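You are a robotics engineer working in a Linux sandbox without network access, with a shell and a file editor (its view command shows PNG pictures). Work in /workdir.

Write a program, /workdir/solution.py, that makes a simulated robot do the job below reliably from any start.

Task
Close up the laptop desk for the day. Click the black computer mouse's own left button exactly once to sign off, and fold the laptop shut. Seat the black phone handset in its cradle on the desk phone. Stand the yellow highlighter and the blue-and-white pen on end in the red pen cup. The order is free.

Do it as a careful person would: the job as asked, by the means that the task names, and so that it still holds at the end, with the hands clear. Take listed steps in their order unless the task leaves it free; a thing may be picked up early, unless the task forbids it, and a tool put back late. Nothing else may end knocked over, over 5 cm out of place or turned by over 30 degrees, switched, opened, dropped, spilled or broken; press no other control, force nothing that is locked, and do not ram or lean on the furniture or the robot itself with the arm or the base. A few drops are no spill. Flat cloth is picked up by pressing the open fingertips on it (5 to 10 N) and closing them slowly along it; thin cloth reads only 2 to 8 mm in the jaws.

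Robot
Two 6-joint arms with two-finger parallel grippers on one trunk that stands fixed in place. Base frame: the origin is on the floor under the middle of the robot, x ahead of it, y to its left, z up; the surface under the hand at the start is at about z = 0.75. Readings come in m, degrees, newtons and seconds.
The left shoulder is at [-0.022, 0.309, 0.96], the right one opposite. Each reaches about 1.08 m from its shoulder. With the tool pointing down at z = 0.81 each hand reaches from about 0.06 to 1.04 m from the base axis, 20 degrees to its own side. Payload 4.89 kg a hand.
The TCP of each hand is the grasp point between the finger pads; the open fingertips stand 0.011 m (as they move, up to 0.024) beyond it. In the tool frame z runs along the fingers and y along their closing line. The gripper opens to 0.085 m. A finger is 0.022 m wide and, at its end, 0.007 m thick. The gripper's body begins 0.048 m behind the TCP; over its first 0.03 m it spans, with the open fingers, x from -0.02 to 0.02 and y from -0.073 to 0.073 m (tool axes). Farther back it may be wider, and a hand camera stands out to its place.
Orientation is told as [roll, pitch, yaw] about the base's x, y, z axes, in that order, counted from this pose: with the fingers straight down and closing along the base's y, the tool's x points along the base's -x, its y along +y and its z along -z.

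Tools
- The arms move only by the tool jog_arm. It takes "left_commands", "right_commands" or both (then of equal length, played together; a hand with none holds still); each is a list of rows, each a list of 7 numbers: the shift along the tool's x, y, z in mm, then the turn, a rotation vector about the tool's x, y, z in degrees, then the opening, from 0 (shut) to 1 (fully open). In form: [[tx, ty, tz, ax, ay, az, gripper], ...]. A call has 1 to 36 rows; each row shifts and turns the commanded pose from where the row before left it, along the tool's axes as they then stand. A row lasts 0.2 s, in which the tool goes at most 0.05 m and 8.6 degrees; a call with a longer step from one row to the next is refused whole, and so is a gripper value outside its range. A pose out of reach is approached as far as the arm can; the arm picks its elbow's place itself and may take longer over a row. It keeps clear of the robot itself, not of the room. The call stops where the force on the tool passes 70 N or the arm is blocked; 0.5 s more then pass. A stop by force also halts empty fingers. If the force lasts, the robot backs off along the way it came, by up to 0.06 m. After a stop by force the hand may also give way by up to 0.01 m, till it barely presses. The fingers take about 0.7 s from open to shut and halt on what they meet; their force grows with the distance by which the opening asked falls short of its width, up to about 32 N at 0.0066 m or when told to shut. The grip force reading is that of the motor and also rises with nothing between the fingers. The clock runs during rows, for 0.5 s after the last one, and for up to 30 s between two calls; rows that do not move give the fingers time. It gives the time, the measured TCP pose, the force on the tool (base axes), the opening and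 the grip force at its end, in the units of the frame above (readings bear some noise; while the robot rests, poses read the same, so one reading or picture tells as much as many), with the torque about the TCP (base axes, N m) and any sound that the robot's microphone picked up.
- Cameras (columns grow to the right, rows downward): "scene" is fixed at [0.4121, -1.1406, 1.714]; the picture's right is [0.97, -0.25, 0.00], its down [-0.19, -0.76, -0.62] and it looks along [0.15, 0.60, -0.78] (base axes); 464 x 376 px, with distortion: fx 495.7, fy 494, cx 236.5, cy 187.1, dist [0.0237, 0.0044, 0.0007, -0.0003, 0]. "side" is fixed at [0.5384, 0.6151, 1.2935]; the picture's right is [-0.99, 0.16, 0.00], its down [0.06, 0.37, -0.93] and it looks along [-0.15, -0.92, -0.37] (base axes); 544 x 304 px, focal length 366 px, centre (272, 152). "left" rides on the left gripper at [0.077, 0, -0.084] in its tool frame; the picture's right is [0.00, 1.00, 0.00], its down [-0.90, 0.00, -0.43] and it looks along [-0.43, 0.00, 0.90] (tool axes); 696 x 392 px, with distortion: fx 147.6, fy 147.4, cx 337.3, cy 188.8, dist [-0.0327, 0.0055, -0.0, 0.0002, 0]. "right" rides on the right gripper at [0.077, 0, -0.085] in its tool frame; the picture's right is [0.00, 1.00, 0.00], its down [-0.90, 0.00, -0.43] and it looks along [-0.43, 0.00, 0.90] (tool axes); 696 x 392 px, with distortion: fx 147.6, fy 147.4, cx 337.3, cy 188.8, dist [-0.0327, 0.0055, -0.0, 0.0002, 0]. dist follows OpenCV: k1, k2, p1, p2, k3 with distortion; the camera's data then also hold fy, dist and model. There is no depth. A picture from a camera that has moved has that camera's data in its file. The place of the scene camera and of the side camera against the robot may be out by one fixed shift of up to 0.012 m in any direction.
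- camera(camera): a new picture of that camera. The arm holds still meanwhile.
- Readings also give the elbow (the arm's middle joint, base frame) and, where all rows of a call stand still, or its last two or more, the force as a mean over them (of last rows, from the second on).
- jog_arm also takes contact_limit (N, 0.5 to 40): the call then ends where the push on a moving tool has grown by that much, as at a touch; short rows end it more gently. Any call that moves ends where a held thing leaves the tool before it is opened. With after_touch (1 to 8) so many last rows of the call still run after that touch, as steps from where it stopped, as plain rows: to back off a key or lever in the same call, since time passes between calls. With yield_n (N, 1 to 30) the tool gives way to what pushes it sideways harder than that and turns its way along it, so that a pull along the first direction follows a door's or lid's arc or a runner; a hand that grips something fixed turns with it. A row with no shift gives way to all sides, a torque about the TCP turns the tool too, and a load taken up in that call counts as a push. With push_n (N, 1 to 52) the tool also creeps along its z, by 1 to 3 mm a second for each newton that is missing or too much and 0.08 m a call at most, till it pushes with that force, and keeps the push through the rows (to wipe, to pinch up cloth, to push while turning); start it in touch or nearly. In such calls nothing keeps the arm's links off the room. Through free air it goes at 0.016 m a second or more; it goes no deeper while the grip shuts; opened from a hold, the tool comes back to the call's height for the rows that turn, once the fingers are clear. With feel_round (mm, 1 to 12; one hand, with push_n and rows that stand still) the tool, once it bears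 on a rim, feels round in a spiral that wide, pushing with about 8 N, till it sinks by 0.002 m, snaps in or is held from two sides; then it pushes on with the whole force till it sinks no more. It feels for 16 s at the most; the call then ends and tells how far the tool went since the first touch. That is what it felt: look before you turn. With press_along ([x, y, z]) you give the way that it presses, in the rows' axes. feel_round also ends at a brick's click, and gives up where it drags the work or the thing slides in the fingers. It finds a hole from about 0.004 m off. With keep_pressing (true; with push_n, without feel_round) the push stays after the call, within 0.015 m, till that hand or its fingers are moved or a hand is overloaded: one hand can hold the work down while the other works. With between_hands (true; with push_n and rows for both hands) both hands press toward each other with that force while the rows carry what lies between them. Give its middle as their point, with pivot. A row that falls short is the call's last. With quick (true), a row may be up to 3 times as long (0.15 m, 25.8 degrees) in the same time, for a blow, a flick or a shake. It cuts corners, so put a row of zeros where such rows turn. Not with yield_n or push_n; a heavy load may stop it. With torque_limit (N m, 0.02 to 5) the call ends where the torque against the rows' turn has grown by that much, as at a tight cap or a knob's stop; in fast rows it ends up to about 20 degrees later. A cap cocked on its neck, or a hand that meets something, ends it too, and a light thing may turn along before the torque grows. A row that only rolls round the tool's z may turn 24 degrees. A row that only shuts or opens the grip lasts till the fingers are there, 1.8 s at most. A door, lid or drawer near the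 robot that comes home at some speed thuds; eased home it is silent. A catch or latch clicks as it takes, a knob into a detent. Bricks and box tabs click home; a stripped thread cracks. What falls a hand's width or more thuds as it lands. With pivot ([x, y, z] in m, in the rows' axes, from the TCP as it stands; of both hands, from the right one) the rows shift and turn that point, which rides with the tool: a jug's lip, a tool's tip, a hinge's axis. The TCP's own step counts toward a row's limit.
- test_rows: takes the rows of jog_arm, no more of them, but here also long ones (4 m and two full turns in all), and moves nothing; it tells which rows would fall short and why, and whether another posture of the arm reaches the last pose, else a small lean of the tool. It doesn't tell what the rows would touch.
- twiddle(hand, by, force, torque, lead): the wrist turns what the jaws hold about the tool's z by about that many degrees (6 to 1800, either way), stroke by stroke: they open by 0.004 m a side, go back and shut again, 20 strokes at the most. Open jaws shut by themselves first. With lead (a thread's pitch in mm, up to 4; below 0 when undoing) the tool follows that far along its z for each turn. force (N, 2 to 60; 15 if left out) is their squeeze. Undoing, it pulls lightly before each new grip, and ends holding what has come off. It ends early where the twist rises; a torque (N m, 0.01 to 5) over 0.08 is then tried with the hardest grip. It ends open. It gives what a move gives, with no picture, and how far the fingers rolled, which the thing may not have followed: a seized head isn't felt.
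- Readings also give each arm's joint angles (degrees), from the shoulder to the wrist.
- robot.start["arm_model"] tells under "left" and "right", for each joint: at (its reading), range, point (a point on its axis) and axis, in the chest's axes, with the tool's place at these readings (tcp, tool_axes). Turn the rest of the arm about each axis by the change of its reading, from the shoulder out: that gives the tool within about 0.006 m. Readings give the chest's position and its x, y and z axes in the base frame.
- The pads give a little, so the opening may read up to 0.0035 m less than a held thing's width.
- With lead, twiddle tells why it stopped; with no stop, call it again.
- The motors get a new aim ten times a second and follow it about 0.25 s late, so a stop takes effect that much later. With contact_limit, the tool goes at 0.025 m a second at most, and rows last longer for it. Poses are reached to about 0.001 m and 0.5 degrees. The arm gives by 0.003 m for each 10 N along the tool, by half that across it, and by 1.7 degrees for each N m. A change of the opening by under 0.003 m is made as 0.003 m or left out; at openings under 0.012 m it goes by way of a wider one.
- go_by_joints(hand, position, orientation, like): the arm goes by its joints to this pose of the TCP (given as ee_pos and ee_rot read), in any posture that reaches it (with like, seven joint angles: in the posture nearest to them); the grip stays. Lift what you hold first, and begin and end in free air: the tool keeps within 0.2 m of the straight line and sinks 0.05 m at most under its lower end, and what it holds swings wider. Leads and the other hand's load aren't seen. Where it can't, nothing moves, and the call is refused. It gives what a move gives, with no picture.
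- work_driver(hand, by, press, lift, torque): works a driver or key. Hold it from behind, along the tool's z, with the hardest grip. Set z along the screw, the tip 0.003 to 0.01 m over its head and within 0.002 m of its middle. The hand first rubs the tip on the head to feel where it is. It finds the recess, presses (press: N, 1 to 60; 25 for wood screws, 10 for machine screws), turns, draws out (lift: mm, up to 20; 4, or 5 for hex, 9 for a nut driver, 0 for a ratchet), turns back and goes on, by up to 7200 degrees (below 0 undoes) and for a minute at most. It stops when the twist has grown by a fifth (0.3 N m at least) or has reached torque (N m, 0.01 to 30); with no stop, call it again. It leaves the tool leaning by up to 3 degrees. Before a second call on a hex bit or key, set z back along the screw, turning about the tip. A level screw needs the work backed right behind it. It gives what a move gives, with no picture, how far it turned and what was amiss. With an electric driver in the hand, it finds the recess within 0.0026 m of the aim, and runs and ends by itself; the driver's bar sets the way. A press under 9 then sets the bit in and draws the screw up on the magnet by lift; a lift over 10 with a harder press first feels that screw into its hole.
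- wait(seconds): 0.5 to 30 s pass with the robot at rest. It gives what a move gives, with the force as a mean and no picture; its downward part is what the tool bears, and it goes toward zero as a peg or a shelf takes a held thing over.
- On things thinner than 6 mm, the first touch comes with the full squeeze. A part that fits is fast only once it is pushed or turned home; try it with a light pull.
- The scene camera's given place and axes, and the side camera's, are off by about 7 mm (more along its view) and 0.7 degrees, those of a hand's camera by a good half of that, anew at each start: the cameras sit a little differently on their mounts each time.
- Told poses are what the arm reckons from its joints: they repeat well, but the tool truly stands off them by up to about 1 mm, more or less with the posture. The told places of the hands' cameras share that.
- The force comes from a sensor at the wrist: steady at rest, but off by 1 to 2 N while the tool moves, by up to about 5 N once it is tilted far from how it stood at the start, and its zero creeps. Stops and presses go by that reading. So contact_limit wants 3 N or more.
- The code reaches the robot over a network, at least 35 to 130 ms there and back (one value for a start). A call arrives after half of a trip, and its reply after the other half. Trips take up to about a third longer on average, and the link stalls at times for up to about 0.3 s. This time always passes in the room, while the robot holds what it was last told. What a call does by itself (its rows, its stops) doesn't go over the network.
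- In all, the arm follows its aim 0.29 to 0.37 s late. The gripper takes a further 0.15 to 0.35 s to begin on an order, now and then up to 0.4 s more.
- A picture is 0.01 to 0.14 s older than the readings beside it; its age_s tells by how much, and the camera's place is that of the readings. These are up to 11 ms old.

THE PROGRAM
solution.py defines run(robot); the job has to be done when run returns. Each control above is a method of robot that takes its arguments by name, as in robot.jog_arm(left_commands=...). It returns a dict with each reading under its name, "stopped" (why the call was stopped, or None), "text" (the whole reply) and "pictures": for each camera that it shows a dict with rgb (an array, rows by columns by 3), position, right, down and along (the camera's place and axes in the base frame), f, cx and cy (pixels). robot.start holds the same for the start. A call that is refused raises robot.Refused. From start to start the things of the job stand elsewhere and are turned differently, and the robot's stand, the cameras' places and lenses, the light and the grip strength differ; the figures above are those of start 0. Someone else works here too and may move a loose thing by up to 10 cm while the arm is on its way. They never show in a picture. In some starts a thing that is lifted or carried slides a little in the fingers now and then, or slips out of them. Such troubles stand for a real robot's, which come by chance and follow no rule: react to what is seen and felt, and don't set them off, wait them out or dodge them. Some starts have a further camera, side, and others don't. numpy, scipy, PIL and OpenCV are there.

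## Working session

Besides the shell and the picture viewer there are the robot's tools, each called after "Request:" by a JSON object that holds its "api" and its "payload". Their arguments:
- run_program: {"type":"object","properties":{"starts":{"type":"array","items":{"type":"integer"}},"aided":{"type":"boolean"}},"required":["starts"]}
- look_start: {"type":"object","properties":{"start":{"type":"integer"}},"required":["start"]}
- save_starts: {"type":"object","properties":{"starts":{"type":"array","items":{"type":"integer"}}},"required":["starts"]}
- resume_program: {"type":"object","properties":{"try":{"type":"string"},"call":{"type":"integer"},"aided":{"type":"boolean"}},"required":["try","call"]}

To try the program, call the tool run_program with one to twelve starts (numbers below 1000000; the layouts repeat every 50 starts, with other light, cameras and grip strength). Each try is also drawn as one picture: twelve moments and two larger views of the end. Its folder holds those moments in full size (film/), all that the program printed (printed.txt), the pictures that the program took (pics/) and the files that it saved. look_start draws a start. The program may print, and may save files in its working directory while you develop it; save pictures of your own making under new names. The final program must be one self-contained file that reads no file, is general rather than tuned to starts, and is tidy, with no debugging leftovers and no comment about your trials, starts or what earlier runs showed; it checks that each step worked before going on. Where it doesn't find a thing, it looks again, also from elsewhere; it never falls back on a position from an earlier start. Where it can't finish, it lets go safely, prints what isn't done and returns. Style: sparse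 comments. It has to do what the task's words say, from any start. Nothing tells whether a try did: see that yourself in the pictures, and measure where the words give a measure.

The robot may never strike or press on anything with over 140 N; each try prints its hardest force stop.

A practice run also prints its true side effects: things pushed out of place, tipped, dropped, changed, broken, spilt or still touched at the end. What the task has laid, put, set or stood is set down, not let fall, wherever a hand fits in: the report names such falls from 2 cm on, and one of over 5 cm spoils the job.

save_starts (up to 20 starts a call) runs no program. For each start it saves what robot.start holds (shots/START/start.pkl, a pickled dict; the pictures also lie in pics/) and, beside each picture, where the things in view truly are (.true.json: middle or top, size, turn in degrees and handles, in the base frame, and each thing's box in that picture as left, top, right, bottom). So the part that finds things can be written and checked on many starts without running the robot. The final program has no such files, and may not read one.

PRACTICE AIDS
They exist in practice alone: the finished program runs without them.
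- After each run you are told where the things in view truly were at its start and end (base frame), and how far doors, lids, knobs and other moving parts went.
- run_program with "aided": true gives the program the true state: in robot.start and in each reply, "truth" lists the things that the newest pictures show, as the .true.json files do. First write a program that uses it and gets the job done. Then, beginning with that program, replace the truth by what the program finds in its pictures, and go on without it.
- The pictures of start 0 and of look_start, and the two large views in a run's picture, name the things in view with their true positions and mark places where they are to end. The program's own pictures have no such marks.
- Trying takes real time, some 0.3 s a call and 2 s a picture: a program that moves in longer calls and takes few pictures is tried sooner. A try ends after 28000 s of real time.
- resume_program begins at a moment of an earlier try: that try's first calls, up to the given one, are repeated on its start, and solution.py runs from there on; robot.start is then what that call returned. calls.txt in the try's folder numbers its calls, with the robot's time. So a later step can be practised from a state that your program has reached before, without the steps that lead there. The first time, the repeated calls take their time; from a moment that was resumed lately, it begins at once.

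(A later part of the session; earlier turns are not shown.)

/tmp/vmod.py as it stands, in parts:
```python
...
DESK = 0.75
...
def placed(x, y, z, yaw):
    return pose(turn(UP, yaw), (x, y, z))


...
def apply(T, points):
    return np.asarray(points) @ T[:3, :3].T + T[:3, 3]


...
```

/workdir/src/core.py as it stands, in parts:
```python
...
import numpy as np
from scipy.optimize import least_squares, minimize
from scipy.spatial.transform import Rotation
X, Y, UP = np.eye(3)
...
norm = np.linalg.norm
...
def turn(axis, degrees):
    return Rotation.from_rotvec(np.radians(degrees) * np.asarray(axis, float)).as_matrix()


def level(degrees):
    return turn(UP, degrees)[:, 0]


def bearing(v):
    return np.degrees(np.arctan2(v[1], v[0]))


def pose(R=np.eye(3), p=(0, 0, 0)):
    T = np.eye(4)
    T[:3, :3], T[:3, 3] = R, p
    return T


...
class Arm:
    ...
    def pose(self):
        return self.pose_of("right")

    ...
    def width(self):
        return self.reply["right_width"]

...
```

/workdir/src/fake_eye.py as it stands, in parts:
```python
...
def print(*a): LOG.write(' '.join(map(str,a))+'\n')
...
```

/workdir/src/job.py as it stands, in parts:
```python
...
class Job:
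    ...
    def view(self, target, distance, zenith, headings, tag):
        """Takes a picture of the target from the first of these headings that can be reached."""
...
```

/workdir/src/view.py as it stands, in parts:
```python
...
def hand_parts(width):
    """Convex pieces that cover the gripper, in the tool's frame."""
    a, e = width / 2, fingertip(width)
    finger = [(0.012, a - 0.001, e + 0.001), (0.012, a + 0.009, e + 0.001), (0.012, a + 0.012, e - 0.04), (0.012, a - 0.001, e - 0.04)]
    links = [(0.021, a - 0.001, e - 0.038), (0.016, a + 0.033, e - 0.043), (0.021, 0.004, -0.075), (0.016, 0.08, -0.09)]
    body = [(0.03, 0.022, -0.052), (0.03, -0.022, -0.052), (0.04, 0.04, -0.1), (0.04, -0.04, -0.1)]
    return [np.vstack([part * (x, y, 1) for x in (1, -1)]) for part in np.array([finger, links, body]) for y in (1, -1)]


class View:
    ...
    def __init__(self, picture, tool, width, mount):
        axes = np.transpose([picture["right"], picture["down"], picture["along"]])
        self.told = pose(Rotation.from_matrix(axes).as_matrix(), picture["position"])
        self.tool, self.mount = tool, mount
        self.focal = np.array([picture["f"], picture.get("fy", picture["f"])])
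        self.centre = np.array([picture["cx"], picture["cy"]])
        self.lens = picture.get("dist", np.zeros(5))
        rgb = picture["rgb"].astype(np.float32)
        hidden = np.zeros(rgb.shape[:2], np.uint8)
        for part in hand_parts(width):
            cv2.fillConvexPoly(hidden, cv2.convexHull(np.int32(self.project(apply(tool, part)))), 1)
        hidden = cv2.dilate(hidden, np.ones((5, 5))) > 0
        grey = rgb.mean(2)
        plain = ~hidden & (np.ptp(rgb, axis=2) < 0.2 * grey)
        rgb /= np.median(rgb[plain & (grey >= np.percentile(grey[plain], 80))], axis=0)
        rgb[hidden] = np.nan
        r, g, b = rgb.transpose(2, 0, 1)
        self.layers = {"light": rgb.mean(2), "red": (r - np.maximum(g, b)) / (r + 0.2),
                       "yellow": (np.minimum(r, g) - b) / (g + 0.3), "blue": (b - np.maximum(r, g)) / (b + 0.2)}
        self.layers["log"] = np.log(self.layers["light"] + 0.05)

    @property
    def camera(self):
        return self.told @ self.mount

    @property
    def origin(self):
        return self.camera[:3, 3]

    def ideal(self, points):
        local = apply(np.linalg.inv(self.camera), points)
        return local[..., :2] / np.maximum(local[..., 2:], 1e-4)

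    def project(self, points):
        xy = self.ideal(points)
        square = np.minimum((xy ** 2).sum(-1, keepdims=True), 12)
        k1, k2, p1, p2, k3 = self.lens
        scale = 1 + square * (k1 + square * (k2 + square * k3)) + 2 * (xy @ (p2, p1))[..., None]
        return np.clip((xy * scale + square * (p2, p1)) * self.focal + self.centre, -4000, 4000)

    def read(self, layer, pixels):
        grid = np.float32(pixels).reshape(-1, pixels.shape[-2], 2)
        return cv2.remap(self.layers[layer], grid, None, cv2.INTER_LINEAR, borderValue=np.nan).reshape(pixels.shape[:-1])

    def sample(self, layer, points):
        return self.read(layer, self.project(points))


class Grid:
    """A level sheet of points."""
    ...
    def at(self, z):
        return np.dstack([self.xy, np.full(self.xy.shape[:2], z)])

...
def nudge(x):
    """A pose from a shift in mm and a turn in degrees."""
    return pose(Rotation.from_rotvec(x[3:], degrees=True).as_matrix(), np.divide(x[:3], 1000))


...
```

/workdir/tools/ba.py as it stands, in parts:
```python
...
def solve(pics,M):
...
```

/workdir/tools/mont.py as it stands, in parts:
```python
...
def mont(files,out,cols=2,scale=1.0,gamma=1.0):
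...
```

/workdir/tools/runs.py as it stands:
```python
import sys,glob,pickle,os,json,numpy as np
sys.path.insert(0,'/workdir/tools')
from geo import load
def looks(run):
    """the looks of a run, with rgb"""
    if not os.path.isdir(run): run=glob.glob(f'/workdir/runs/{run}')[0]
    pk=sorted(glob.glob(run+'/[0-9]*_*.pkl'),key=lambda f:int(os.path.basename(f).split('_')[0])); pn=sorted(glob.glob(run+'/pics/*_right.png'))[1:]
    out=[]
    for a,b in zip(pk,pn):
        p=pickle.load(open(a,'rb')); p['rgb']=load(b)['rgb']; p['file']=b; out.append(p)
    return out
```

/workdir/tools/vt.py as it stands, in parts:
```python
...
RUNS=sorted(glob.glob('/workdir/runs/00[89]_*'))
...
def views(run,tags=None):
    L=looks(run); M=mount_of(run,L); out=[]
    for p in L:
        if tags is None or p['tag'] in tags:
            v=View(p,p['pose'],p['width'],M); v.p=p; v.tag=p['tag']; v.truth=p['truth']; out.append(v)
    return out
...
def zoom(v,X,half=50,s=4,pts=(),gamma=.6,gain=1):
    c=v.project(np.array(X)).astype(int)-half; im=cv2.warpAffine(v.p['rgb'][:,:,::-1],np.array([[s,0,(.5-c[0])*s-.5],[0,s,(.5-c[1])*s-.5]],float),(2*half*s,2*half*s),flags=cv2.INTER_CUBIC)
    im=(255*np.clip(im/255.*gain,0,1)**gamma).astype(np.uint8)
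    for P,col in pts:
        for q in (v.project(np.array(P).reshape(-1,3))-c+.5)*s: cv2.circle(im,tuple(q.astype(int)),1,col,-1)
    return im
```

View /workdir/v/a.png

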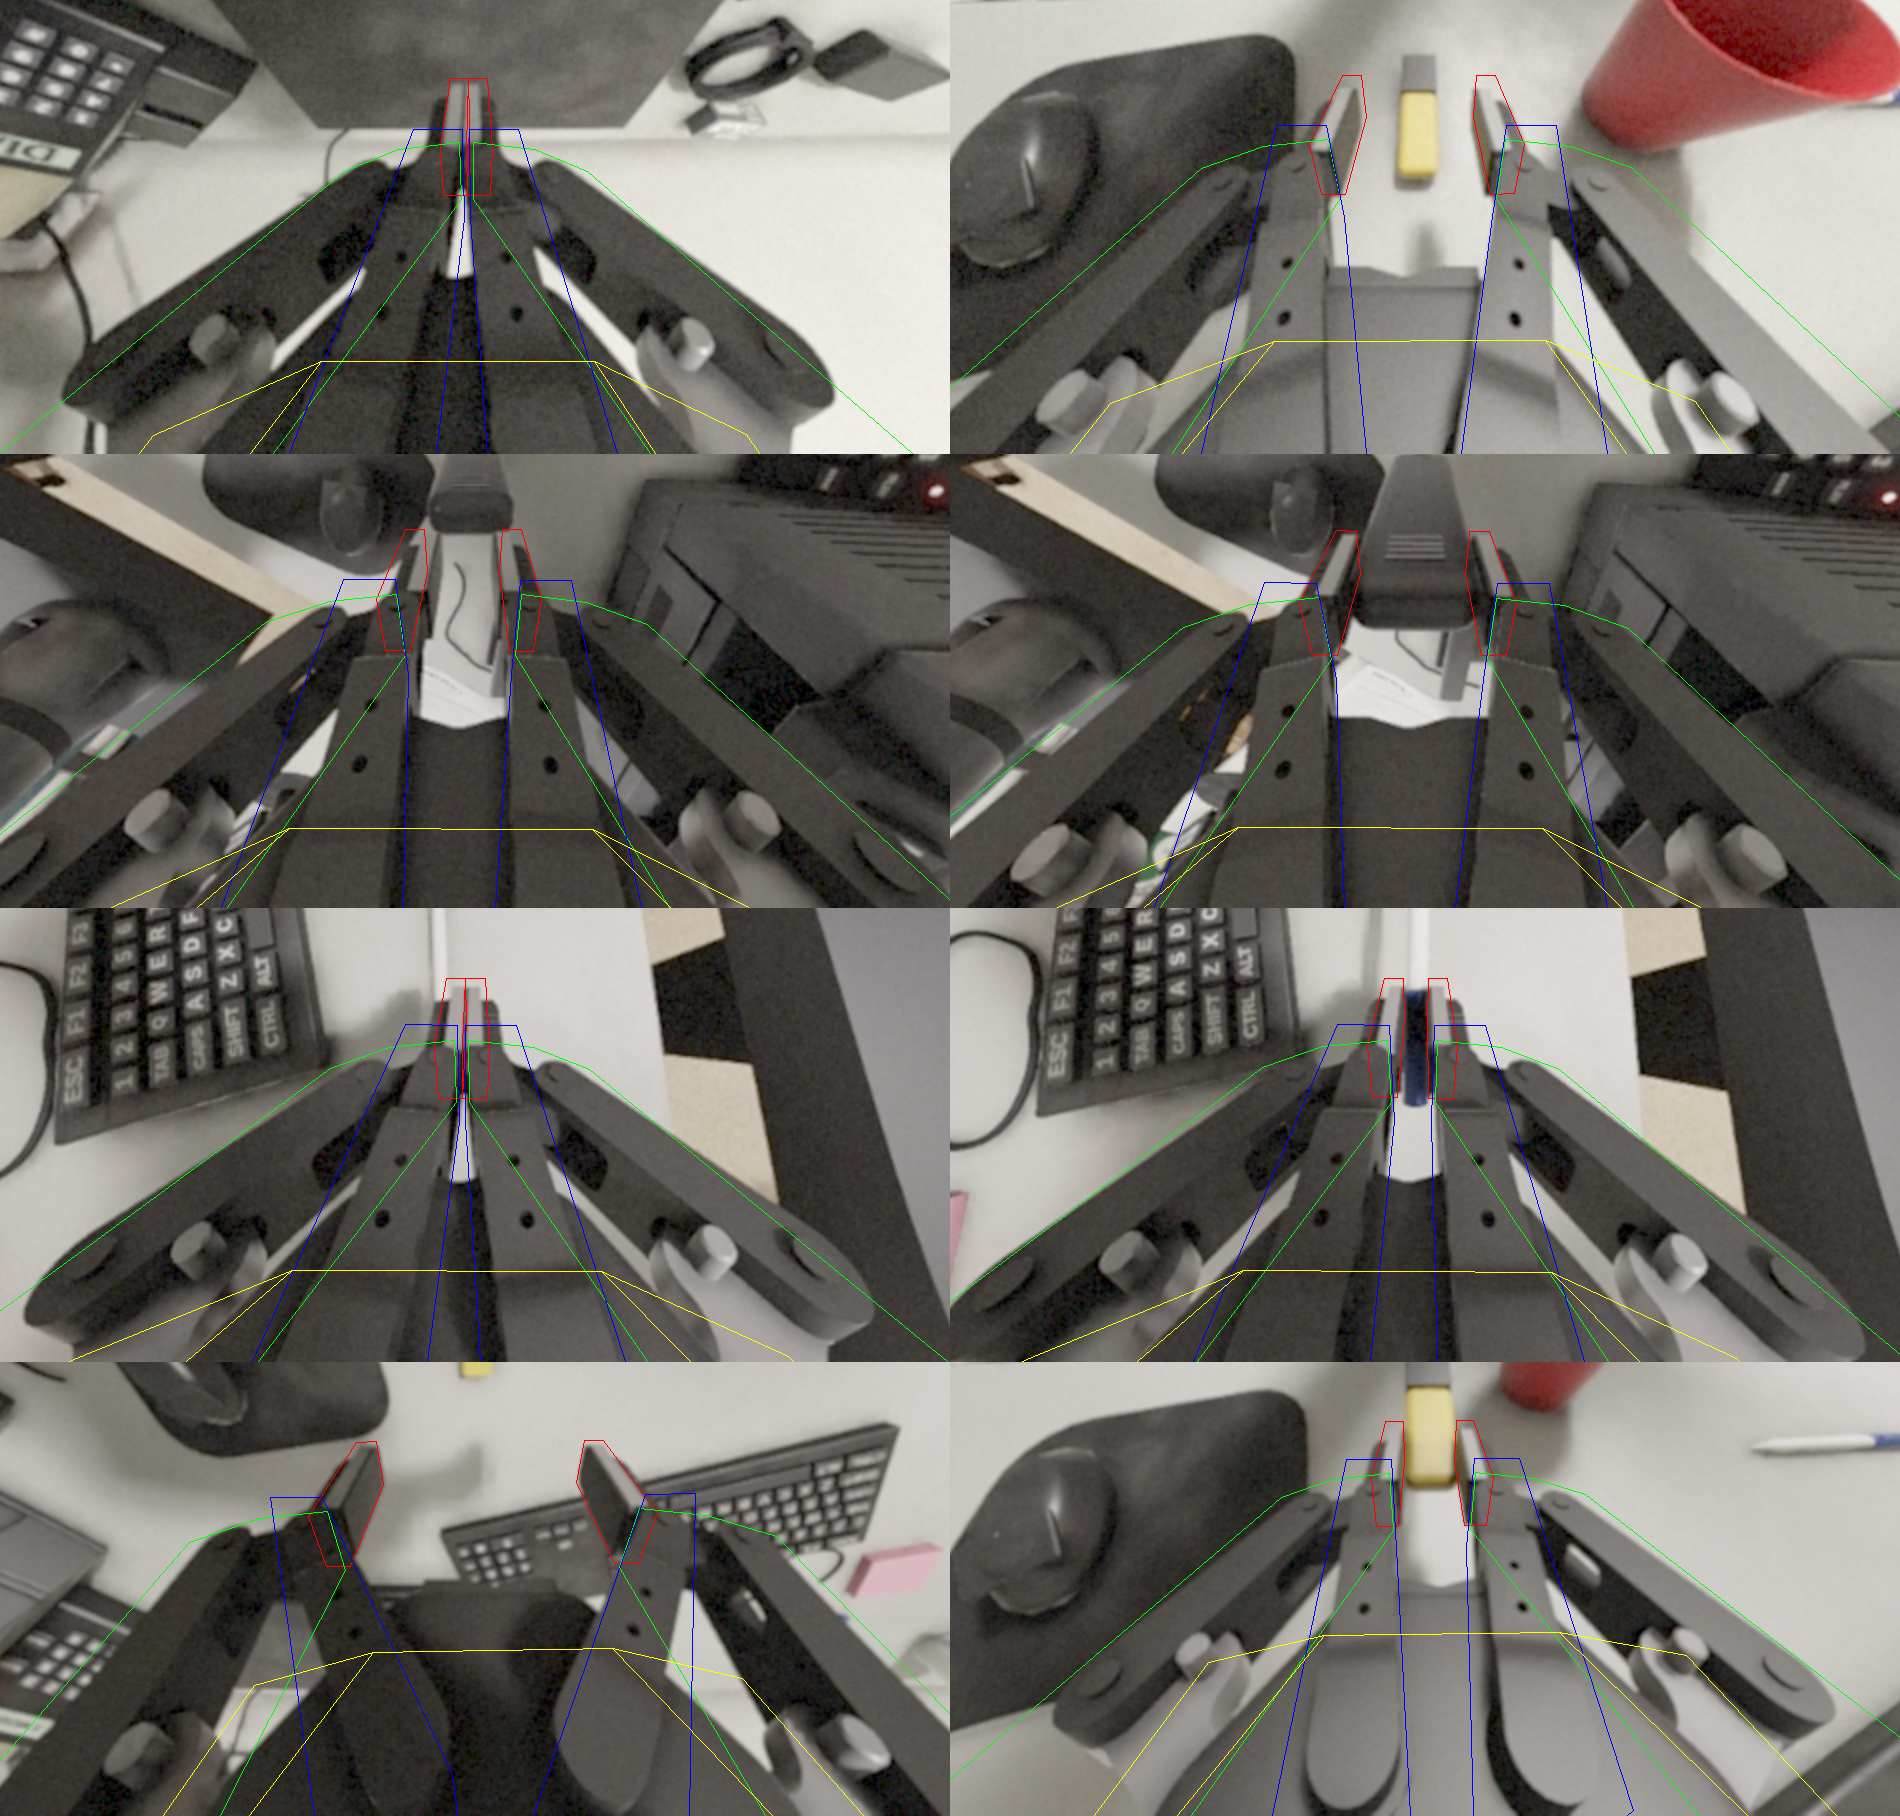

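```bash
cd /workdir && python3 - <<'E'
import re
s=open('src/view.py').read()
a=s.index('    finger = ['); b=s.index('    return [np.vstack([part')
s=s[:a]+'''    finger = [(0.011, a, e), (0.011, a + 0.008, e), (0.011, a + 0.013, e - 0.04), (0.011, a, e - 0.04)]
    links = [(0.013, a, e - 0.04), (0.013, a + 0.033, e - 0.05), (0.02, 0.005, -0.08), (0.013, 0.072, -0.084)]
    body = [(0.027, 0.028, -0.061), (0.027, -0.028, -0.061), (0.04, 0.04, -0.11), (0.04, -0.04, -0.11)]
'''+s[b:]
open('src/view.py','w').write(s)
E
cat > /tmp/a.py <<'E'
import sys; sys.path.insert(0,'/workdir/tools')
from vt import *
np.set_printoptions(precision=2,suppress=True,linewidth=200)
ims=[]
for run in RUNS:
    V=views(run,('survey','phone')); T=V[5].truth|V[-1].truth
    T0=V[5].truth
    c=lambda n:np.array(T0[n]['centre'])
    ph=placed(*T['phone cradle']['top'][:2],DESK,T['phone cradle']['yaw']+90)
    pts={'cup':('red',c('pen cup')),'hl':('yellow',c('highlighter')+.012*X),'cap':('light',c('highlighter cap')),'pen':('blue',c('pen')+.045*Y),'barrel':('light',c('pen')-.01*Y),'desk':('light',c('pen')-.01*Y+.02*X),'hs':('light',c('phone handset')),'mouse':('light',T['computer mouse']['centre']),'led':('red',apply(ph,(.015,-.12,.07))),'lcd':('light',apply(ph,(.05,-.045,.083)))}
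    print(run[-10:],' '.join('%s %.2f/%.2f'%(k,*np.nanpercentile([v.sample(l,np.array([[p]]))[0,0] for v in V],(30,90))) for k,(l,p) in pts.items()))
    v=V[-1]
    ims.append(zoom(v,apply(ph,(0,-.05,.05)),64,4,gamma=.55))
mont(ims[:9],'v/a.png',3,1)
E
python3 /tmp/a.py
```

```text
008_start0 cup 0.48/0.52 hl 0.38/0.47 cap 0.17/0.35 pen 0.31/0.36 barrel 1.09/1.15 desk 0.84/0.87 hs 0.03/0.09 mouse 0.08/0.12 led 0.06/0.11 lcd 0.74/0.79
008_start1 cup 0.17/0.47 hl 0.37/0.46 cap 0.21/0.41 pen 0.24/0.31 barrel 1.03/1.14 desk 0.83/0.84 hs 0.08/0.10 mouse 0.12/0.32 led 0.04/0.15 lcd 0.67/0.76
008_start2 cup 0.45/0.52 hl 0.40/0.45 cap 0.10/0.26 pen 0.23/0.29 barrel 1.09/1.13 desk 0.94/0.97 hs 0.13/0.19 mouse 0.11/0.24 led 0.03/0.06 lcd 0.72/0.81
09_start11 cup 0.47/0.52 hl 0.35/0.44 cap 0.19/0.39 pen 0.28/0.32 barrel 1.06/1.12 desk 0.88/0.90 hs 0.09/0.17 mouse 0.09/0.27 led 0.18/0.21 lcd 0.77/0.84
09_start12 cup 0.28/0.41 hl 0.37/0.44 cap 0.25/0.43 pen 0.27/0.33 barrel 0.82/1.05 desk 0.54/0.87 hs 0.08/0.11 mouse 0.14/0.46 led 0.11/0.15 lcd 0.58/0.67
09_start13 cup 0.22/0.50 hl 0.42/0.48 cap 0.07/0.22 pen 0.12/0.35 barrel 0.88/1.13 desk 0.91/0.91 hs 0.09/0.12 mouse 0.08/0.12 led 0.15/0.21 lcd 0.73/0.79
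009_start3 cup 0.27/0.51 hl 0.41/0.46 cap 0.09/0.27 pen 0.28/0.34 barrel 1.06/1.19 desk 0.64/1.00 hs 0.08/0.13 mouse 0.10/0.26 led 0.06/0.09 lcd 0.60/0.83
009_start4 cup 0.19/0.42 hl 0.41/0.45 cap 0.11/0.26 pen 0.29/0.34 barrel 1.08/1.11 desk 0.91/0.97 hs 0.09/0.31 mouse 0.08/0.26 led 0.10/0.17 lcd 0.42/0.79
009_start5 cup 0.45/0.52 hl 0.41/0.46 cap 0.09/0.27 pen 0.29/0.36 barrel 1.13/1.20 desk 0.93/0.97 hs 0.06/0.13 mouse 0.09/0.14 led 0.03/0.11 lcd 0.72/0.77
009_start6 cup 0.21/0.42 hl 0.35/0.45 cap 0.21/0.45 pen 0.32/0.37 barrel 0.97/1.09 desk 0.81/0.96 hs 0.10/0.13 mouse 0.10/0.16 led 0.05/0.14 lcd 0.57/0.86
009_start7 cup 0.27/0.49 hl 0.35/0.44 cap 0.24/0.45 pen 0.31/0.34 barrel 1.01/1.08 desk 0.90/0.91 hs 0.08/0.12 mouse 0.16/0.27 led 0.02/0.11 lcd 0.68/0.81
009_start8 cup 0.26/0.45 hl 0.38/0.46 cap 0.30/0.42 pen 0.26/0.31 barrel 0.98/1.09 desk 0.78/0.82 hs 0.06/0.11 mouse 0.12/0.15 led 0.03/0.15 lcd 0.64/0.74
009_start9 cup 0.45/0.53 hl 0.40/0.46 cap 0.11/0.26 pen 0.29/0.35 barrel 1.11/1.14 desk 0.94/0.98 hs 0.09/0.12 mouse 0.09/0.18 led 0.11/0.18 lcd 0.75/0.83
```

View /workdir/v/a.png

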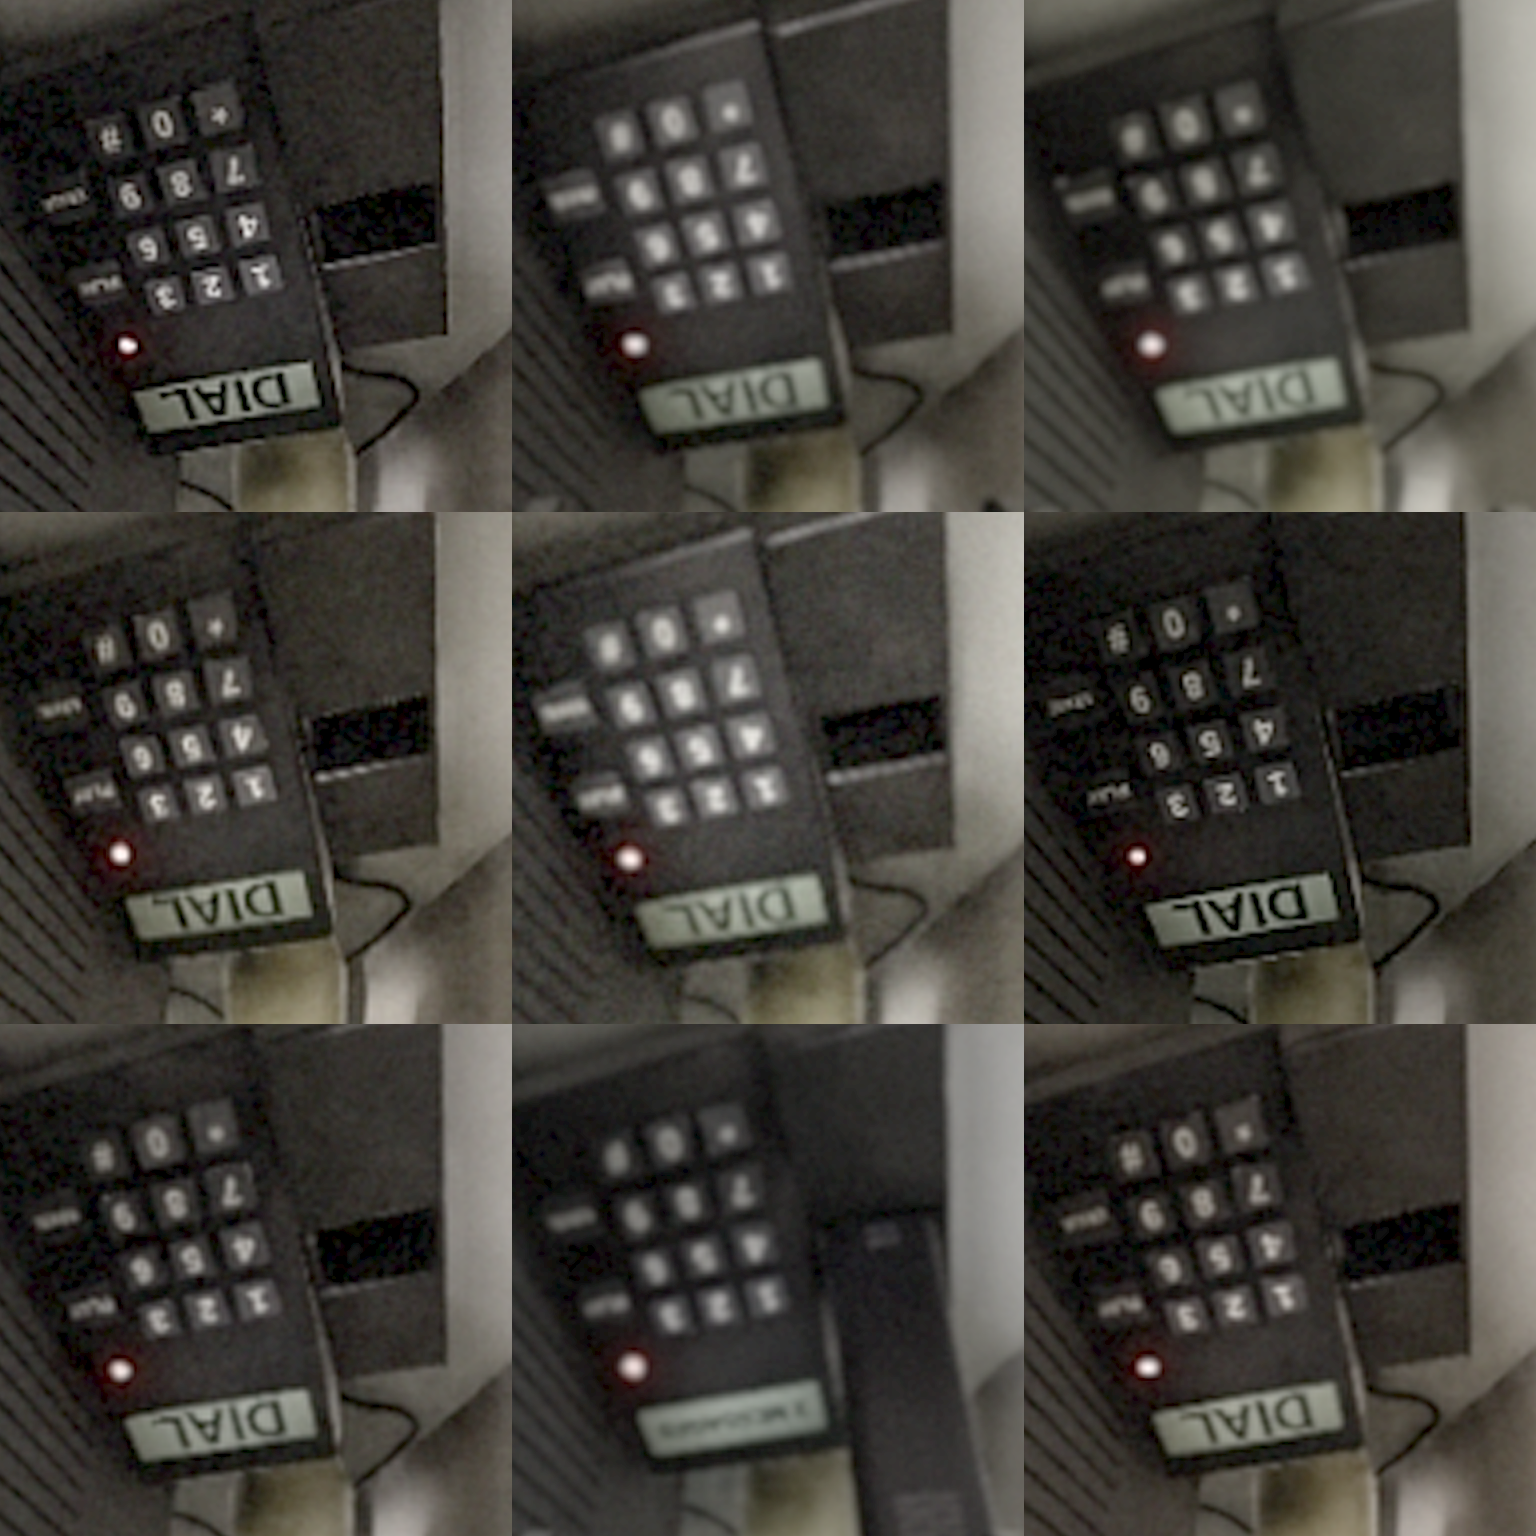

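```bash
cd /workdir && python3 - <<'E'
s=open('src/view.py').read()
a=s.index('        r, g, b = rgb.transpose'); b=s.index('    @property\n    def camera')
s=s[:a]+'''        (r, g, b), light = rgb.transpose(2, 0, 1), rgb.mean(2)
        self.layers = {"log": np.log(light + 0.05), "dark": (0.55 - light) / 0.2, "pale": (light - 0.1) / 0.15,
                       "sheen": 1 + np.clip(np.minimum(light, 3 * (0.45 - light)), 0, 1) / 0.025,
                       "red": ((r - np.maximum(g, b)) / (r + 0.2) - 0.05) / 0.15,
                       "yellow": ((np.minimum(r, g) - b) / (g + 0.3) - 0.08) / 0.15,
                       "blue": ((b - np.maximum(r, g)) / (b + 0.2) - 0.04) / 0.12}

'''+s[b:]
open('src/view.py','w').write(s)
E
cat > src/vision.py <<'E'


# ---------------------------------------------------------------- finding things

SHIFT_X, SHIFT_Y, SHIFT_Z, TIP_X, TIP_Y, SPIN = np.eye(6)
ON_DESK = np.array([SHIFT_X, SHIFT_Y, SPIN])


def block(low, high):
    return np.array(list(product(*zip(low, high))), float)


def rings(*sections):
    """Level ellipses, each given as height, half length and half width."""
    return np.array([level(a) * (rx, ry, 0) + z * UP for z, rx, ry in sections for a in range(0, 360, 15)])


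def contour(points, flatten, count):
    """Even steps round the outline of a convex body, and the outward normals in the flattened picture."""
    ring = points[cv2.convexHull(np.float32(flatten(points)), returnPoints=False)[:, 0]]
    ring = np.vstack([ring, ring[:1]])
    run = np.r_[0, np.cumsum(norm(np.diff(flatten(ring), axis=0), axis=1))]
    ticks = (np.arange(count) + 0.5 + np.array([[0], [-0.1], [0.1]])) * run[-1] / count
    spots, before, after = np.stack([np.interp(ticks, run, column) for column in ring.T], -1)
    tangent = flatten(after) - flatten(before)
    return spots, tangent[:, ::-1] * (1, -1) / np.maximum(norm(tangent, axis=1, keepdims=True), 1e-9)


def evidence(inner, outer):
    """Positive where an outline parts a thing from its ground, negative where the thing is missing."""
    return np.clip(inner - outer, -1, 1) - np.clip(1 - inner, 0, 1)


def search(views, parts, grid, yaws, count):
    """The likeliest places of a thing on the desk, judged by its outline as seen from above."""
    total = np.zeros((len(yaws), *grid.xy.shape[:2]), np.float32)
    for points, layer in parts:
        low, high = points[:, 2].min(), points[:, 2].max()
        sums = weights = 1e-9
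        for z, view in product(DESK + np.linspace(low, high, 3 + int((high - low) / 0.04))[1:-1], views):
            values = view.sample(layer, grid.at(z))
            weight = np.isfinite(values) / ((grid.at(z) - view.origin) ** 2).sum(2) ** 2
            sums, weights = sums + weight * np.nan_to_num(values), weights + weight
        pad = int(norm(points[:, :2], axis=1).max() / grid.step) + 4
        sheet = np.pad(cv2.GaussianBlur(np.float32(sums / weights), (0, 0), 0.7), pad, "edge")
        shifts = np.lib.stride_tricks.sliding_window_view(sheet, total.shape[1:])
        inset = min(1.5, np.ptp(points[:, :2], axis=0).min() / grid.step / 2)
        for score, yaw in zip(total, yaws):
            spots, normals = contour(points @ turn(UP, yaw).T, lambda p: p[:, :2], 24)
            inner, outer = (np.rint(spots[:, :2] / grid.step + d * normals).astype(int) + pad for d in (-inset, 2))
            score += evidence(shifts[inner[:, 1], inner[:, 0]], shifts[outer[:, 1], outer[:, 0]]).mean(0)
    peaks = np.argwhere(total == maximum_filter(total, (5, 7, 7)))
    peaks = peaks[np.argsort(-total[tuple(peaks.T)])[:count]]
    return [placed(*grid.xy[row, column], DESK, yaws[k]) for k, row, column in peaks]


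def profiles(views, parts, T, ticks):
    """What each view shows across the outline of each part, at these distances in pixels."""
    for view, (points, layer) in product(views, parts):
        points = apply(T, points)
        if abs(view.ideal(points)).max() < 6:
            size = norm(np.ptp(view.project(points), axis=0))
            spots, normals = contour(points, view.project, int(np.clip(size, 8, 90)))
            pixels = view.project(spots)[:, None] + np.array(ticks)[:, None] * normals[:, None]
            values = view.read(layer, pixels)
            seen = np.isfinite(values).all(1)
            if seen.any():
                yield view, spots[seen], normals[seen], values[seen]


def support(views, parts, T):
    """How well the pictures bear out a pose, from -2 to 1; parts that no view shows count as 0."""
    scores = []
    for part in parts:
        found = [evidence(*values.T) for *_, values in profiles(views, [part], T, (-1.5, 1.5))]
        scores.append(sum(max(e.sum(), -0.3 * len(e)) for e in found) / (sum(map(len, found)) + 3))
    return np.mean(scores)


def fit(views, parts, T, moves=ON_DESK, reaches=(5, 4, 3, 2, 2, 1.5)):
    """Draws the outlines onto the edges in the pictures, by the given moves in the thing's own frame."""
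    for reach in reaches:
        ticks = np.arange(-reach - 1, reach + 1.1, 0.5)
        trials = [T @ nudge(move) @ np.linalg.inv(T) for move in moves]
        normal, pull = np.eye(len(moves)) * 0.05, np.zeros(len(moves))
        for view, spots, normals, values in profiles(views, parts, T, ticks):
            slope = np.maximum(values[:, :-3] - values[:, 3:], 0) * np.clip(values[:, :-3], 0, 1)
            offsets = (ticks[:-3] + ticks[3:]) / 2
            slope *= np.exp(-(offsets / reach) ** 2 / 2)
            miss = slope ** 4 @ offsets / ((slope ** 4).sum(1) + 1e-9)
            weight = np.minimum(slope.max(1), 1) ** 2 / (1 + (2 * miss / reach) ** 2)
            here = view.project(spots)
            rates = np.array([((view.project(apply(trial, spots)) - here) * normals).sum(1) for trial in trials])
            normal, pull = normal + rates * weight @ rates.T, pull + rates @ (weight * miss)
        T = T @ nudge(np.linalg.solve(normal, pull) @ moves)
    return T


def locate(views, parts, grid, yaws, count=8):
    """The best supported pose of a thing on the desk, and its support."""
    rough = [fit(views, parts, T, reaches=(5, 3)) for T in search(views, parts, grid, yaws, count)]
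    T = fit(views, parts, max(rough, key=lambda T: support(views, parts, T)))
    return T, support(views, parts, T)


CUP_LOOK = [(rings((0, 0.030, 0.030), (0.105, 0.0425, 0.0425)), "red")]
MOUSE_LOOK = [(rings(*((0.018 + 0.0185 * np.sin(a), 0.052 * np.cos(a), 0.030 * np.cos(a)) for a in np.linspace(-0.9, 1.3, 7))), "sheen")]
MAT_LOOK = [(np.vstack([rings((0.003, 0.04, 0.04)) + c for c in block((-0.05, -0.07, 0), (0.05, 0.07, 0))[::2]]), "dark")]
LAPTOP_LOOK = [(block((-0.11, -0.175, 0), (0.11, 0.175, 0.018)), "dark")]
LID_LOOK = [(block((-0.22, -0.175, -0.005), (0, 0.175, 0.005)), "dark")]
HANDSET_LOOK = [(block((-0.013, -0.023, 0), (0.013, 0.023, 0.15)), "dark")]
HIGHLIGHTER_LOOK = [(block((-0.0115, -0.012, 0), (0.0405, 0.012, 0.016)), "yellow"), (block((-0.0405, -0.012, 0), (-0.0115, 0.012, 0.016)), "dark")]
PEN_LOOK = [(block((0.022, -0.0045, 0.003), (0.07, 0.0045, 0.007)), "blue"), (block((-0.06, -0.0045, 0.003), (0.022, 0.0045, 0.007)), "pale")]
SLOPE = pose(turn(Y, -22), (0, 0, 0.064))
PHONE_LOOK = [(block((-0.088, -0.03, 0), (0.075, 0.03, 0.042)), "dark"),
              (apply(SLOPE, block((0.038, -0.125, 0), (0.068, -0.037, 0.001))), "pale"),
              (rings((0.07, 0.003, 0.003)) + (0.015, -0.12, 0), "pale")]
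E
sed -i 's/^from scipy.optimize import least_squares, minimize/from scipy.ndimage import maximum_filter\nfrom scipy.optimize import least_squares/' src/core.py
cat >> tools/vt.py <<'E'
def true_pose(T,name):
    """thing frames on the desk as the vision models have them"""
    if name=='cup': return placed(*T['pen cup']['centre'][:2],DESK,0)
    if name=='mouse': t=T['computer mouse']; return placed(*t['centre'][:2],DESK,t['yaw']+90)
    if name=='mat': t=T['mouse mat']; return placed(*t['centre'][:2],DESK,t['yaw']+90)
    if name=='laptop': t=T['laptop lid']; return placed(t['pivot'][0]-.109,t['centre'][1],DESK,0)
    if name=='phone': t=T['phone cradle']; return placed(*t['top'][:2],DESK,t['yaw']+90)
    if name=='handset': t=T['phone handset']; return placed(*t['centre'][:2],DESK,t['yaw']+90)
    if name=='highlighter': t=T[name]; return placed(*(np.array(t['centre'])-.004*level(t['yaw']+180))[:2],DESK,t['yaw']+180)
    if name=='pen': t=T[name]; return placed(*t['centre'][:2],DESK,t['yaw']-90)
def err(T,G,sym=360):
    D=np.linalg.inv(G)@T; return np.r_[D[:2,3]*1000,(bearing(D[:3,0])+sym/2)%sym-sym/2]
def overlay(v,parts,T,half=50,s=4,**k):
    pts=[(contour(apply(T,p),v.project,60)[0],(0,255,0)) for p,_ in parts]
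    return zoom(v,apply(T,np.vstack([p for p,_ in parts]).mean(0)),half,s,pts,**k)
E
cat > /tmp/a.py <<'E'
import sys; sys.path.insert(0,'/workdir/tools')
from vt import *
G=Grid((0.2,-1.0),(1.05,0.2),0.004)
J={'cup':(CUP_LOOK,[0],1),'mouse':(MOUSE_LOOK,range(-90,90,15),180),'mat':(MAT_LOOK,range(-90,90,5),180),'laptop':(LAPTOP_LOOK,range(-30,31,3),360),'phone':(PHONE_LOOK,range(-90,91,5),360),'handset':(HANDSET_LOOK,range(0,180,20),180),'highlighter':(HIGHLIGHTER_LOOK,range(0,360,12),360),'pen':(PEN_LOOK,range(0,360,5),360)}
R=[views(r,('survey',)) for r in RUNS]
for name in sys.argv[1:] or J:
    parts,yaws,sym=J[name]; print('==',name)
    for run,V in zip(RUNS,R):
        tr=true_pose(V[5].truth,name); t=time.time()
        C=search(V,parts,G,list(yaws),10); t1=time.time()
        C2=[fit(V,parts,T,reaches=(5,3)) for T in C]; S=np.array([support(V,parts,T) for T in C2])
        good=np.array([norm(err(T,tr,sym)[:2])<15 for T in C2])
        T=fit(V,parts,C2[S.argmax()])
        print(run[-7:],'rank',good.argmax() if good.any() else None,'S %.2f other %.2f'%(S[good].max(initial=-9),S[~good].max(initial=-9)),err(T,tr,sym),'%.2f'%support(V,parts,T),'t %.1f %.1f'%(t1-t,time.time()-t1))
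E
python3 /tmp/a.py
```

```text
== cup
_start0 rank 0 S 0.95 other -0.25 [ 1.5 -0.3 -0.4] 0.98 t 0.2 0.1
_start1 rank 0 S 0.96 other -0.29 [ 0.3 -0.4 -0.1] 0.97 t 0.2 0.1
_start2 rank 0 S 0.81 other -0.29 [ 1.1 -0.4  0.3] 0.83 t 0.2 0.1
start11 rank 0 S 0.96 other -0.15 [ 1.4 -0.9 -0.3] 0.96 t 0.2 0.1
start12 rank 0 S 0.98 other -0.29 [ 1.4 -0.4 -0.2] 0.99 t 0.2 0.1
start13 rank 0 S 0.99 other -0.29 [-0.6  0.5 -0.3] 0.99 t 0.2 0.1
_start3 rank 0 S 0.99 other -0.26 [ 2.3 -1.1 -0.2] 0.99 t 0.2 0.1
_start4 rank 0 S 0.98 other -0.29 [ 1.3 -1.7 -0.5] 0.98 t 0.2 0.1
_start5 rank 0 S 0.95 other -0.14 [ 0.2 -1.   0.1] 0.93 t 0.2 0.1
_start6 rank 0 S 0.99 other -0.29 [0.5 0.4 0.4] 0.99 t 0.2 0.1
_start7 rank 0 S 0.94 other -0.29 [-1.  -0.2  0.4] 0.96 t 0.2 0.1
_start8 rank 0 S 0.94 other -0.29 [0.2 0.6 0.4] 0.97 t 0.2 0.1
_start9 rank 0 S 0.90 other -0.27 [-1.  -0.6  0.2] 0.90 t 0.2 0.1
== mouse
_start0 rank None S -9.00 other 0.84 [579.1 175.   55.4] 0.84 t 0.2 0.2
_start1 rank None S -9.00 other 0.74 [579.5 173.7  54.6] 0.74 t 0.2 0.2
_start2 rank None S -9.00 other 0.82 [576.8 174.2  39.8] 0.82 t 0.2 0.2
start11 rank None S -9.00 other 0.48 [ 142.2 -166.4  -78.6] 0.47 t 0.2 0.2
start12 rank None S -9.00 other 0.44 [186.  300.1 -88.6] 0.47 t 0.2 0.2
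start13 rank None S -9.00 other 0.79 [579.2 177.8  48.6] 0.76 t 0.2 0.2
_start3 rank None S -9.00 other 0.81 [577.5 176.   39.8] 0.75 t 0.2 0.2
_start4 rank None S -9.00 other 0.70 [574.6 174.7  44.6] 0.76 t 0.2 0.2
_start5 rank None S -9.00 other 0.75 [578.4 178.2  39.4] 0.80 t 0.2 0.2
_start6 rank None S -9.00 other 0.67 [579.2 178.5  47.6] 0.78 t 0.2 0.2
_start7 rank None S -9.00 other 0.76 [575.6 176.6  52.2] 0.70 t 0.2 0.2
_start8 rank None S -9.00 other 0.66 [577.9 176.5  54.8] 0.66 t 0.2 0.2
_start9 rank None S -9.00 other 0.41 [114.5 344.9 -86.3] 0.44 t 0.2 0.2
== mat
_start0 rank 0 S 0.87 other 0.43 [ 2.5  1.1 -0. ] 0.87 t 0.5 0.2
_start1 rank 0 S 0.87 other 0.47 [ 1.1  0.6 -0.1] 0.87 t 0.5 0.2
_start2 rank 0 S 0.75 other 0.40 [ 2.3 -0.8  0.2] 0.76 t 0.5 0.2
start11 rank 0 S 0.92 other 0.43 [ 1.1  0.4 -0.2] 0.92 t 0.5 0.2
start12 rank 0 S 0.85 other 0.47 [-0.4 -0.7  0.2] 0.83 t 0.5 0.2
start13 rank 0 S 0.88 other 0.38 [-0.3  1.4 -0.1] 0.87 t 0.5 0.2
_start3 rank 0 S 0.84 other 0.45 [ 1.5 -0.8  0. ] 0.84 t 0.5 0.2
_start4 rank 0 S 0.84 other 0.48 [ 0.2 -1.   0.3] 0.84 t 0.5 0.2
_start5 rank 0 S 0.75 other 0.45 [2.3 0.9 0.1] 0.75 t 0.5 0.2
_start6 rank 0 S 0.90 other 0.38 [1.1 1.6 0. ] 0.89 t 0.5 0.2
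_start7 rank 0 S 0.82 other 0.48 [-0.4  1.8  0.1] 0.82 t 0.5 0.2
_start8 rank 0 S 0.78 other 0.43 [1.  2.2 0.1] 0.78 t 0.5 0.2
_start9 rank 0 S 0.81 other 0.42 [ 1.  -0.4  0.1] 0.82 t 0.4 0.1
== laptop
_start0 rank 0 S 0.47 other 0.21 [ 4.  -0.5 -0. ] 0.46 t 0.2 0.1
_start1 rank 0 S 0.58 other 0.26 [ 6.2 -1.1 -0.1] 0.58 t 0.2 0.1
_start2 rank 0 S 0.32 other 0.32 [ 5.6 -1.   0. ] 0.31 t 0.2 0.1
start11 rank 0 S 0.50 other 0.26 [ 3.6 -1.7 -0. ] 0.48 t 0.3 0.1
start12 rank 0 S 0.52 other 0.20 [ 5.9 -1.3  0.1] 0.51 t 0.3 0.1
start13 rank 0 S 0.42 other 0.28 [ 1.4  0.5 -0. ] 0.39 t 0.3 0.2
_start3 rank 0 S 0.39 other 0.27 [ 3.9 -2.  -0. ] 0.37 t 0.3 0.1
_start4 rank 0 S 0.48 other 0.20 [ 3.2 -1.4 -0. ] 0.48 t 0.3 0.1
_start5 rank 0 S 0.33 other 0.32 [3.5 1.2 0. ] 0.32 t 0.3 0.2
_start6 rank 0 S 0.37 other 0.25 [ 2.6 -0.2  0. ] 0.32 t 0.3 0.1
_start7 rank 0 S 0.36 other 0.25 [ 2.1 -0.7 -0.1] 0.34 t 0.3 0.1
_start8 rank 0 S 0.32 other 0.26 [ 3.4  0.8 -0. ] 0.29 t 0.3 0.1
_start9 rank 0 S 0.46 other 0.26 [ 3.3 -0.5  0.1] 0.45 t 0.3 0.2
== phone
_start0 rank 0 S 0.66 other 0.09 [ 1.   0.7 -0.7] 0.68 t 1.4 0.4
_start1 rank 0 S 0.76 other 0.20 [ 4.5 -1.4 -1.1] 0.76 t 1.0 0.5
_start2 rank 0 S 0.77 other 0.09 [ 4.  -1.2 -0.5] 0.78 t 1.1 0.5
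start11 rank 0 S 0.62 other 0.19 [ 9.6 -3.7 -1.1] 0.63 t 1.0 0.3
start12 rank 0 S 0.61 other 0.22 [ 5.1 -0.8 -0.5] 0.61 t 0.8 0.3
start13 rank 0 S 0.71 other 0.12 [ 0.7 -2.4 -1.2] 0.69 t 0.8 0.3
_start3 rank 0 S 0.79 other 0.11 [ 2.7 -2.  -0.9] 0.79 t 0.8 0.3
_start4 rank 0 S 0.77 other 0.16 [-0.8 -2.4 -0.2] 0.77 t 0.8 0.3
_start5 rank 0 S 0.71 other 0.08 [-2.5 -0.2 -0.1] 0.71 t 0.8 0.3
_start6 rank 0 S 0.66 other 0.18 [ 3.  -0.8 -1.2] 0.70 t 0.8 0.3
_start7 rank 0 S 0.78 other 0.22 [-1. -2. -1.] 0.78 t 0.8 0.3
_start8 rank 0 S 0.50 other 0.21 [-1.9  0.  -0.8] 0.50 t 0.8 0.3
_start9 rank 0 S 0.79 other 0.08 [ 3.7 -1.7 -0.9] 0.79 t 0.8 0.3
== handset
_start0 rank 3 S 0.58 other 0.08 [ -3.   -6.5 -16.9] 0.56 t 0.3 0.1
_start1 rank 3 S 0.18 other -0.09 [ 11.6 -13.4  48.9] 0.17 t 0.3 0.1
_start2 rank 3 S 0.14 other 0.03 [-0.9 -5.6 16.8] 0.12 t 0.3 0.1
start11 rank 4 S 0.39 other 0.27 [ 4.4 -3.2 45.2] 0.44 t 0.3 0.1
start12 rank None S -9.00 other -0.08 [-854.2 -178.1  -55.3] -0.08 t 0.3 0.1
start13 rank 1 S 0.12 other -0.01 [-4.6 -3.9 -5.9] 0.26 t 0.3 0.1
_start3 rank 0 S 0.48 other -0.12 [  3.1   6.  -16.5] 0.42 t 0.2 0.1
_start4 rank 0 S -0.02 other -0.09 [ 5.7 -9.4 47.6] -0.02 t 0.2 0.1
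_start5 rank 2 S 0.30 other 0.03 [-3.5  5.2  3.4] 0.34 t 0.3 0.1
_start6 rank None S -9.00 other -0.11 [-378.5  707.2   60.3] -0.14 t 0.2 0.1
_start7 rank 2 S 0.43 other -0.16 [-3.1  4.6 21.5] 0.47 t 0.3 0.2
_start8 rank 2 S -0.01 other 0.14 [-232.2 -394.2  -33.8] 0.15 t 0.3 0.2
_start9 rank 0 S 0.31 other -0.09 [ 2.5 -8.   7.9] 0.38 t 0.3 0.1
== highlighter
_start0 rank 0 S 0.76 other 0.27 [1.6 0.2 0.3] 0.75 t 0.4 0.2
_start1 rank 0 S 0.70 other 0.30 [ 1.   0.1 -0.2] 0.71 t 0.4 0.4
_start2 rank 0 S 0.80 other 0.26 [1.3 1.1 1.1] 0.77 t 0.5 0.2
start11 rank 0 S 0.74 other 0.30 [-0.2 -0.5  0.3] 0.73 t 0.4 0.2
start12 rank 0 S 0.60 other 0.26 [ 0.8 -1.5  0.6] 0.63 t 0.4 0.2
start13 rank 0 S 0.87 other 0.29 [-2.1  0.7  1. ] 0.87 t 0.4 0.2
_start3 rank 0 S 0.87 other 0.29 [0.  0.3 0.9] 0.86 t 0.4 0.2
_start4 rank 0 S 0.79 other 0.27 [-1.8  0.3  1.4] 0.77 t 0.4 0.2
_start5 rank 0 S 0.82 other 0.23 [-0.2  0.6  1.3] 0.79 t 0.4 0.3
_start6 rank 0 S 0.71 other 0.25 [-0.9  0.6  0.6] 0.72 t 0.5 0.3
_start7 rank 0 S 0.69 other 0.28 [-0.8  0.2  0.3] 0.69 t 0.5 0.3
_start8 rank 0 S 0.62 other 0.28 [-0.8  1.3 -0.4] 0.61 t 0.5 0.3
_start9 rank 0 S 0.83 other 0.25 [-1.2  0.1  1.2] 0.81 t 0.5 0.3
== pen
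_start0 rank 0 S 0.90 other 0.51 [ 1.7 -0.8 -0.6] 0.92 t 1.0 0.3
_start1 rank 0 S 0.85 other 0.45 [ 2.2 -1.1 -0.1] 0.85 t 1.0 0.2
_start2 rank 0 S 0.68 other 0.35 [ 0.2 -1.  -0.8] 0.68 t 1.0 0.2
start11 rank 0 S 0.91 other 0.52 [-0.1 -1.  -1. ] 0.91 t 1.0 0.2
start12 rank 0 S 0.68 other 0.44 [ 1.   0.9 -1.8] 0.68 t 1.0 0.2
start13 rank 0 S 0.49 other 0.44 [ 2.4  1.3 -0.4] 0.52 t 1.0 0.2
_start3 rank 0 S 0.65 other 0.45 [ 0.3 -1.  -1. ] 0.64 t 1.0 0.2
_start4 rank 0 S 0.76 other 0.37 [ 0.6  0.8 -1. ] 0.75 t 1.0 0.2
_start5 rank 0 S 0.82 other 0.44 [ 1.9 -0.1  0. ] 0.82 t 1.0 0.2
_start6 rank 0 S 0.75 other 0.54 [ 2.   0.4 -0.5] 0.76 t 1.0 0.2
_start7 rank 0 S 0.86 other 0.45 [ 1.9  1.  -0.1] 0.87 t 0.9 0.1
_start8 rank 0 S 0.86 other 0.43 [ 2.6  0.3 -0.3] 0.87 t 0.8 0.1
_start9 rank 0 S 0.85 other 0.41 [ 0.4  0.9 -0.5] 0.84 t 0.8 0.2
```

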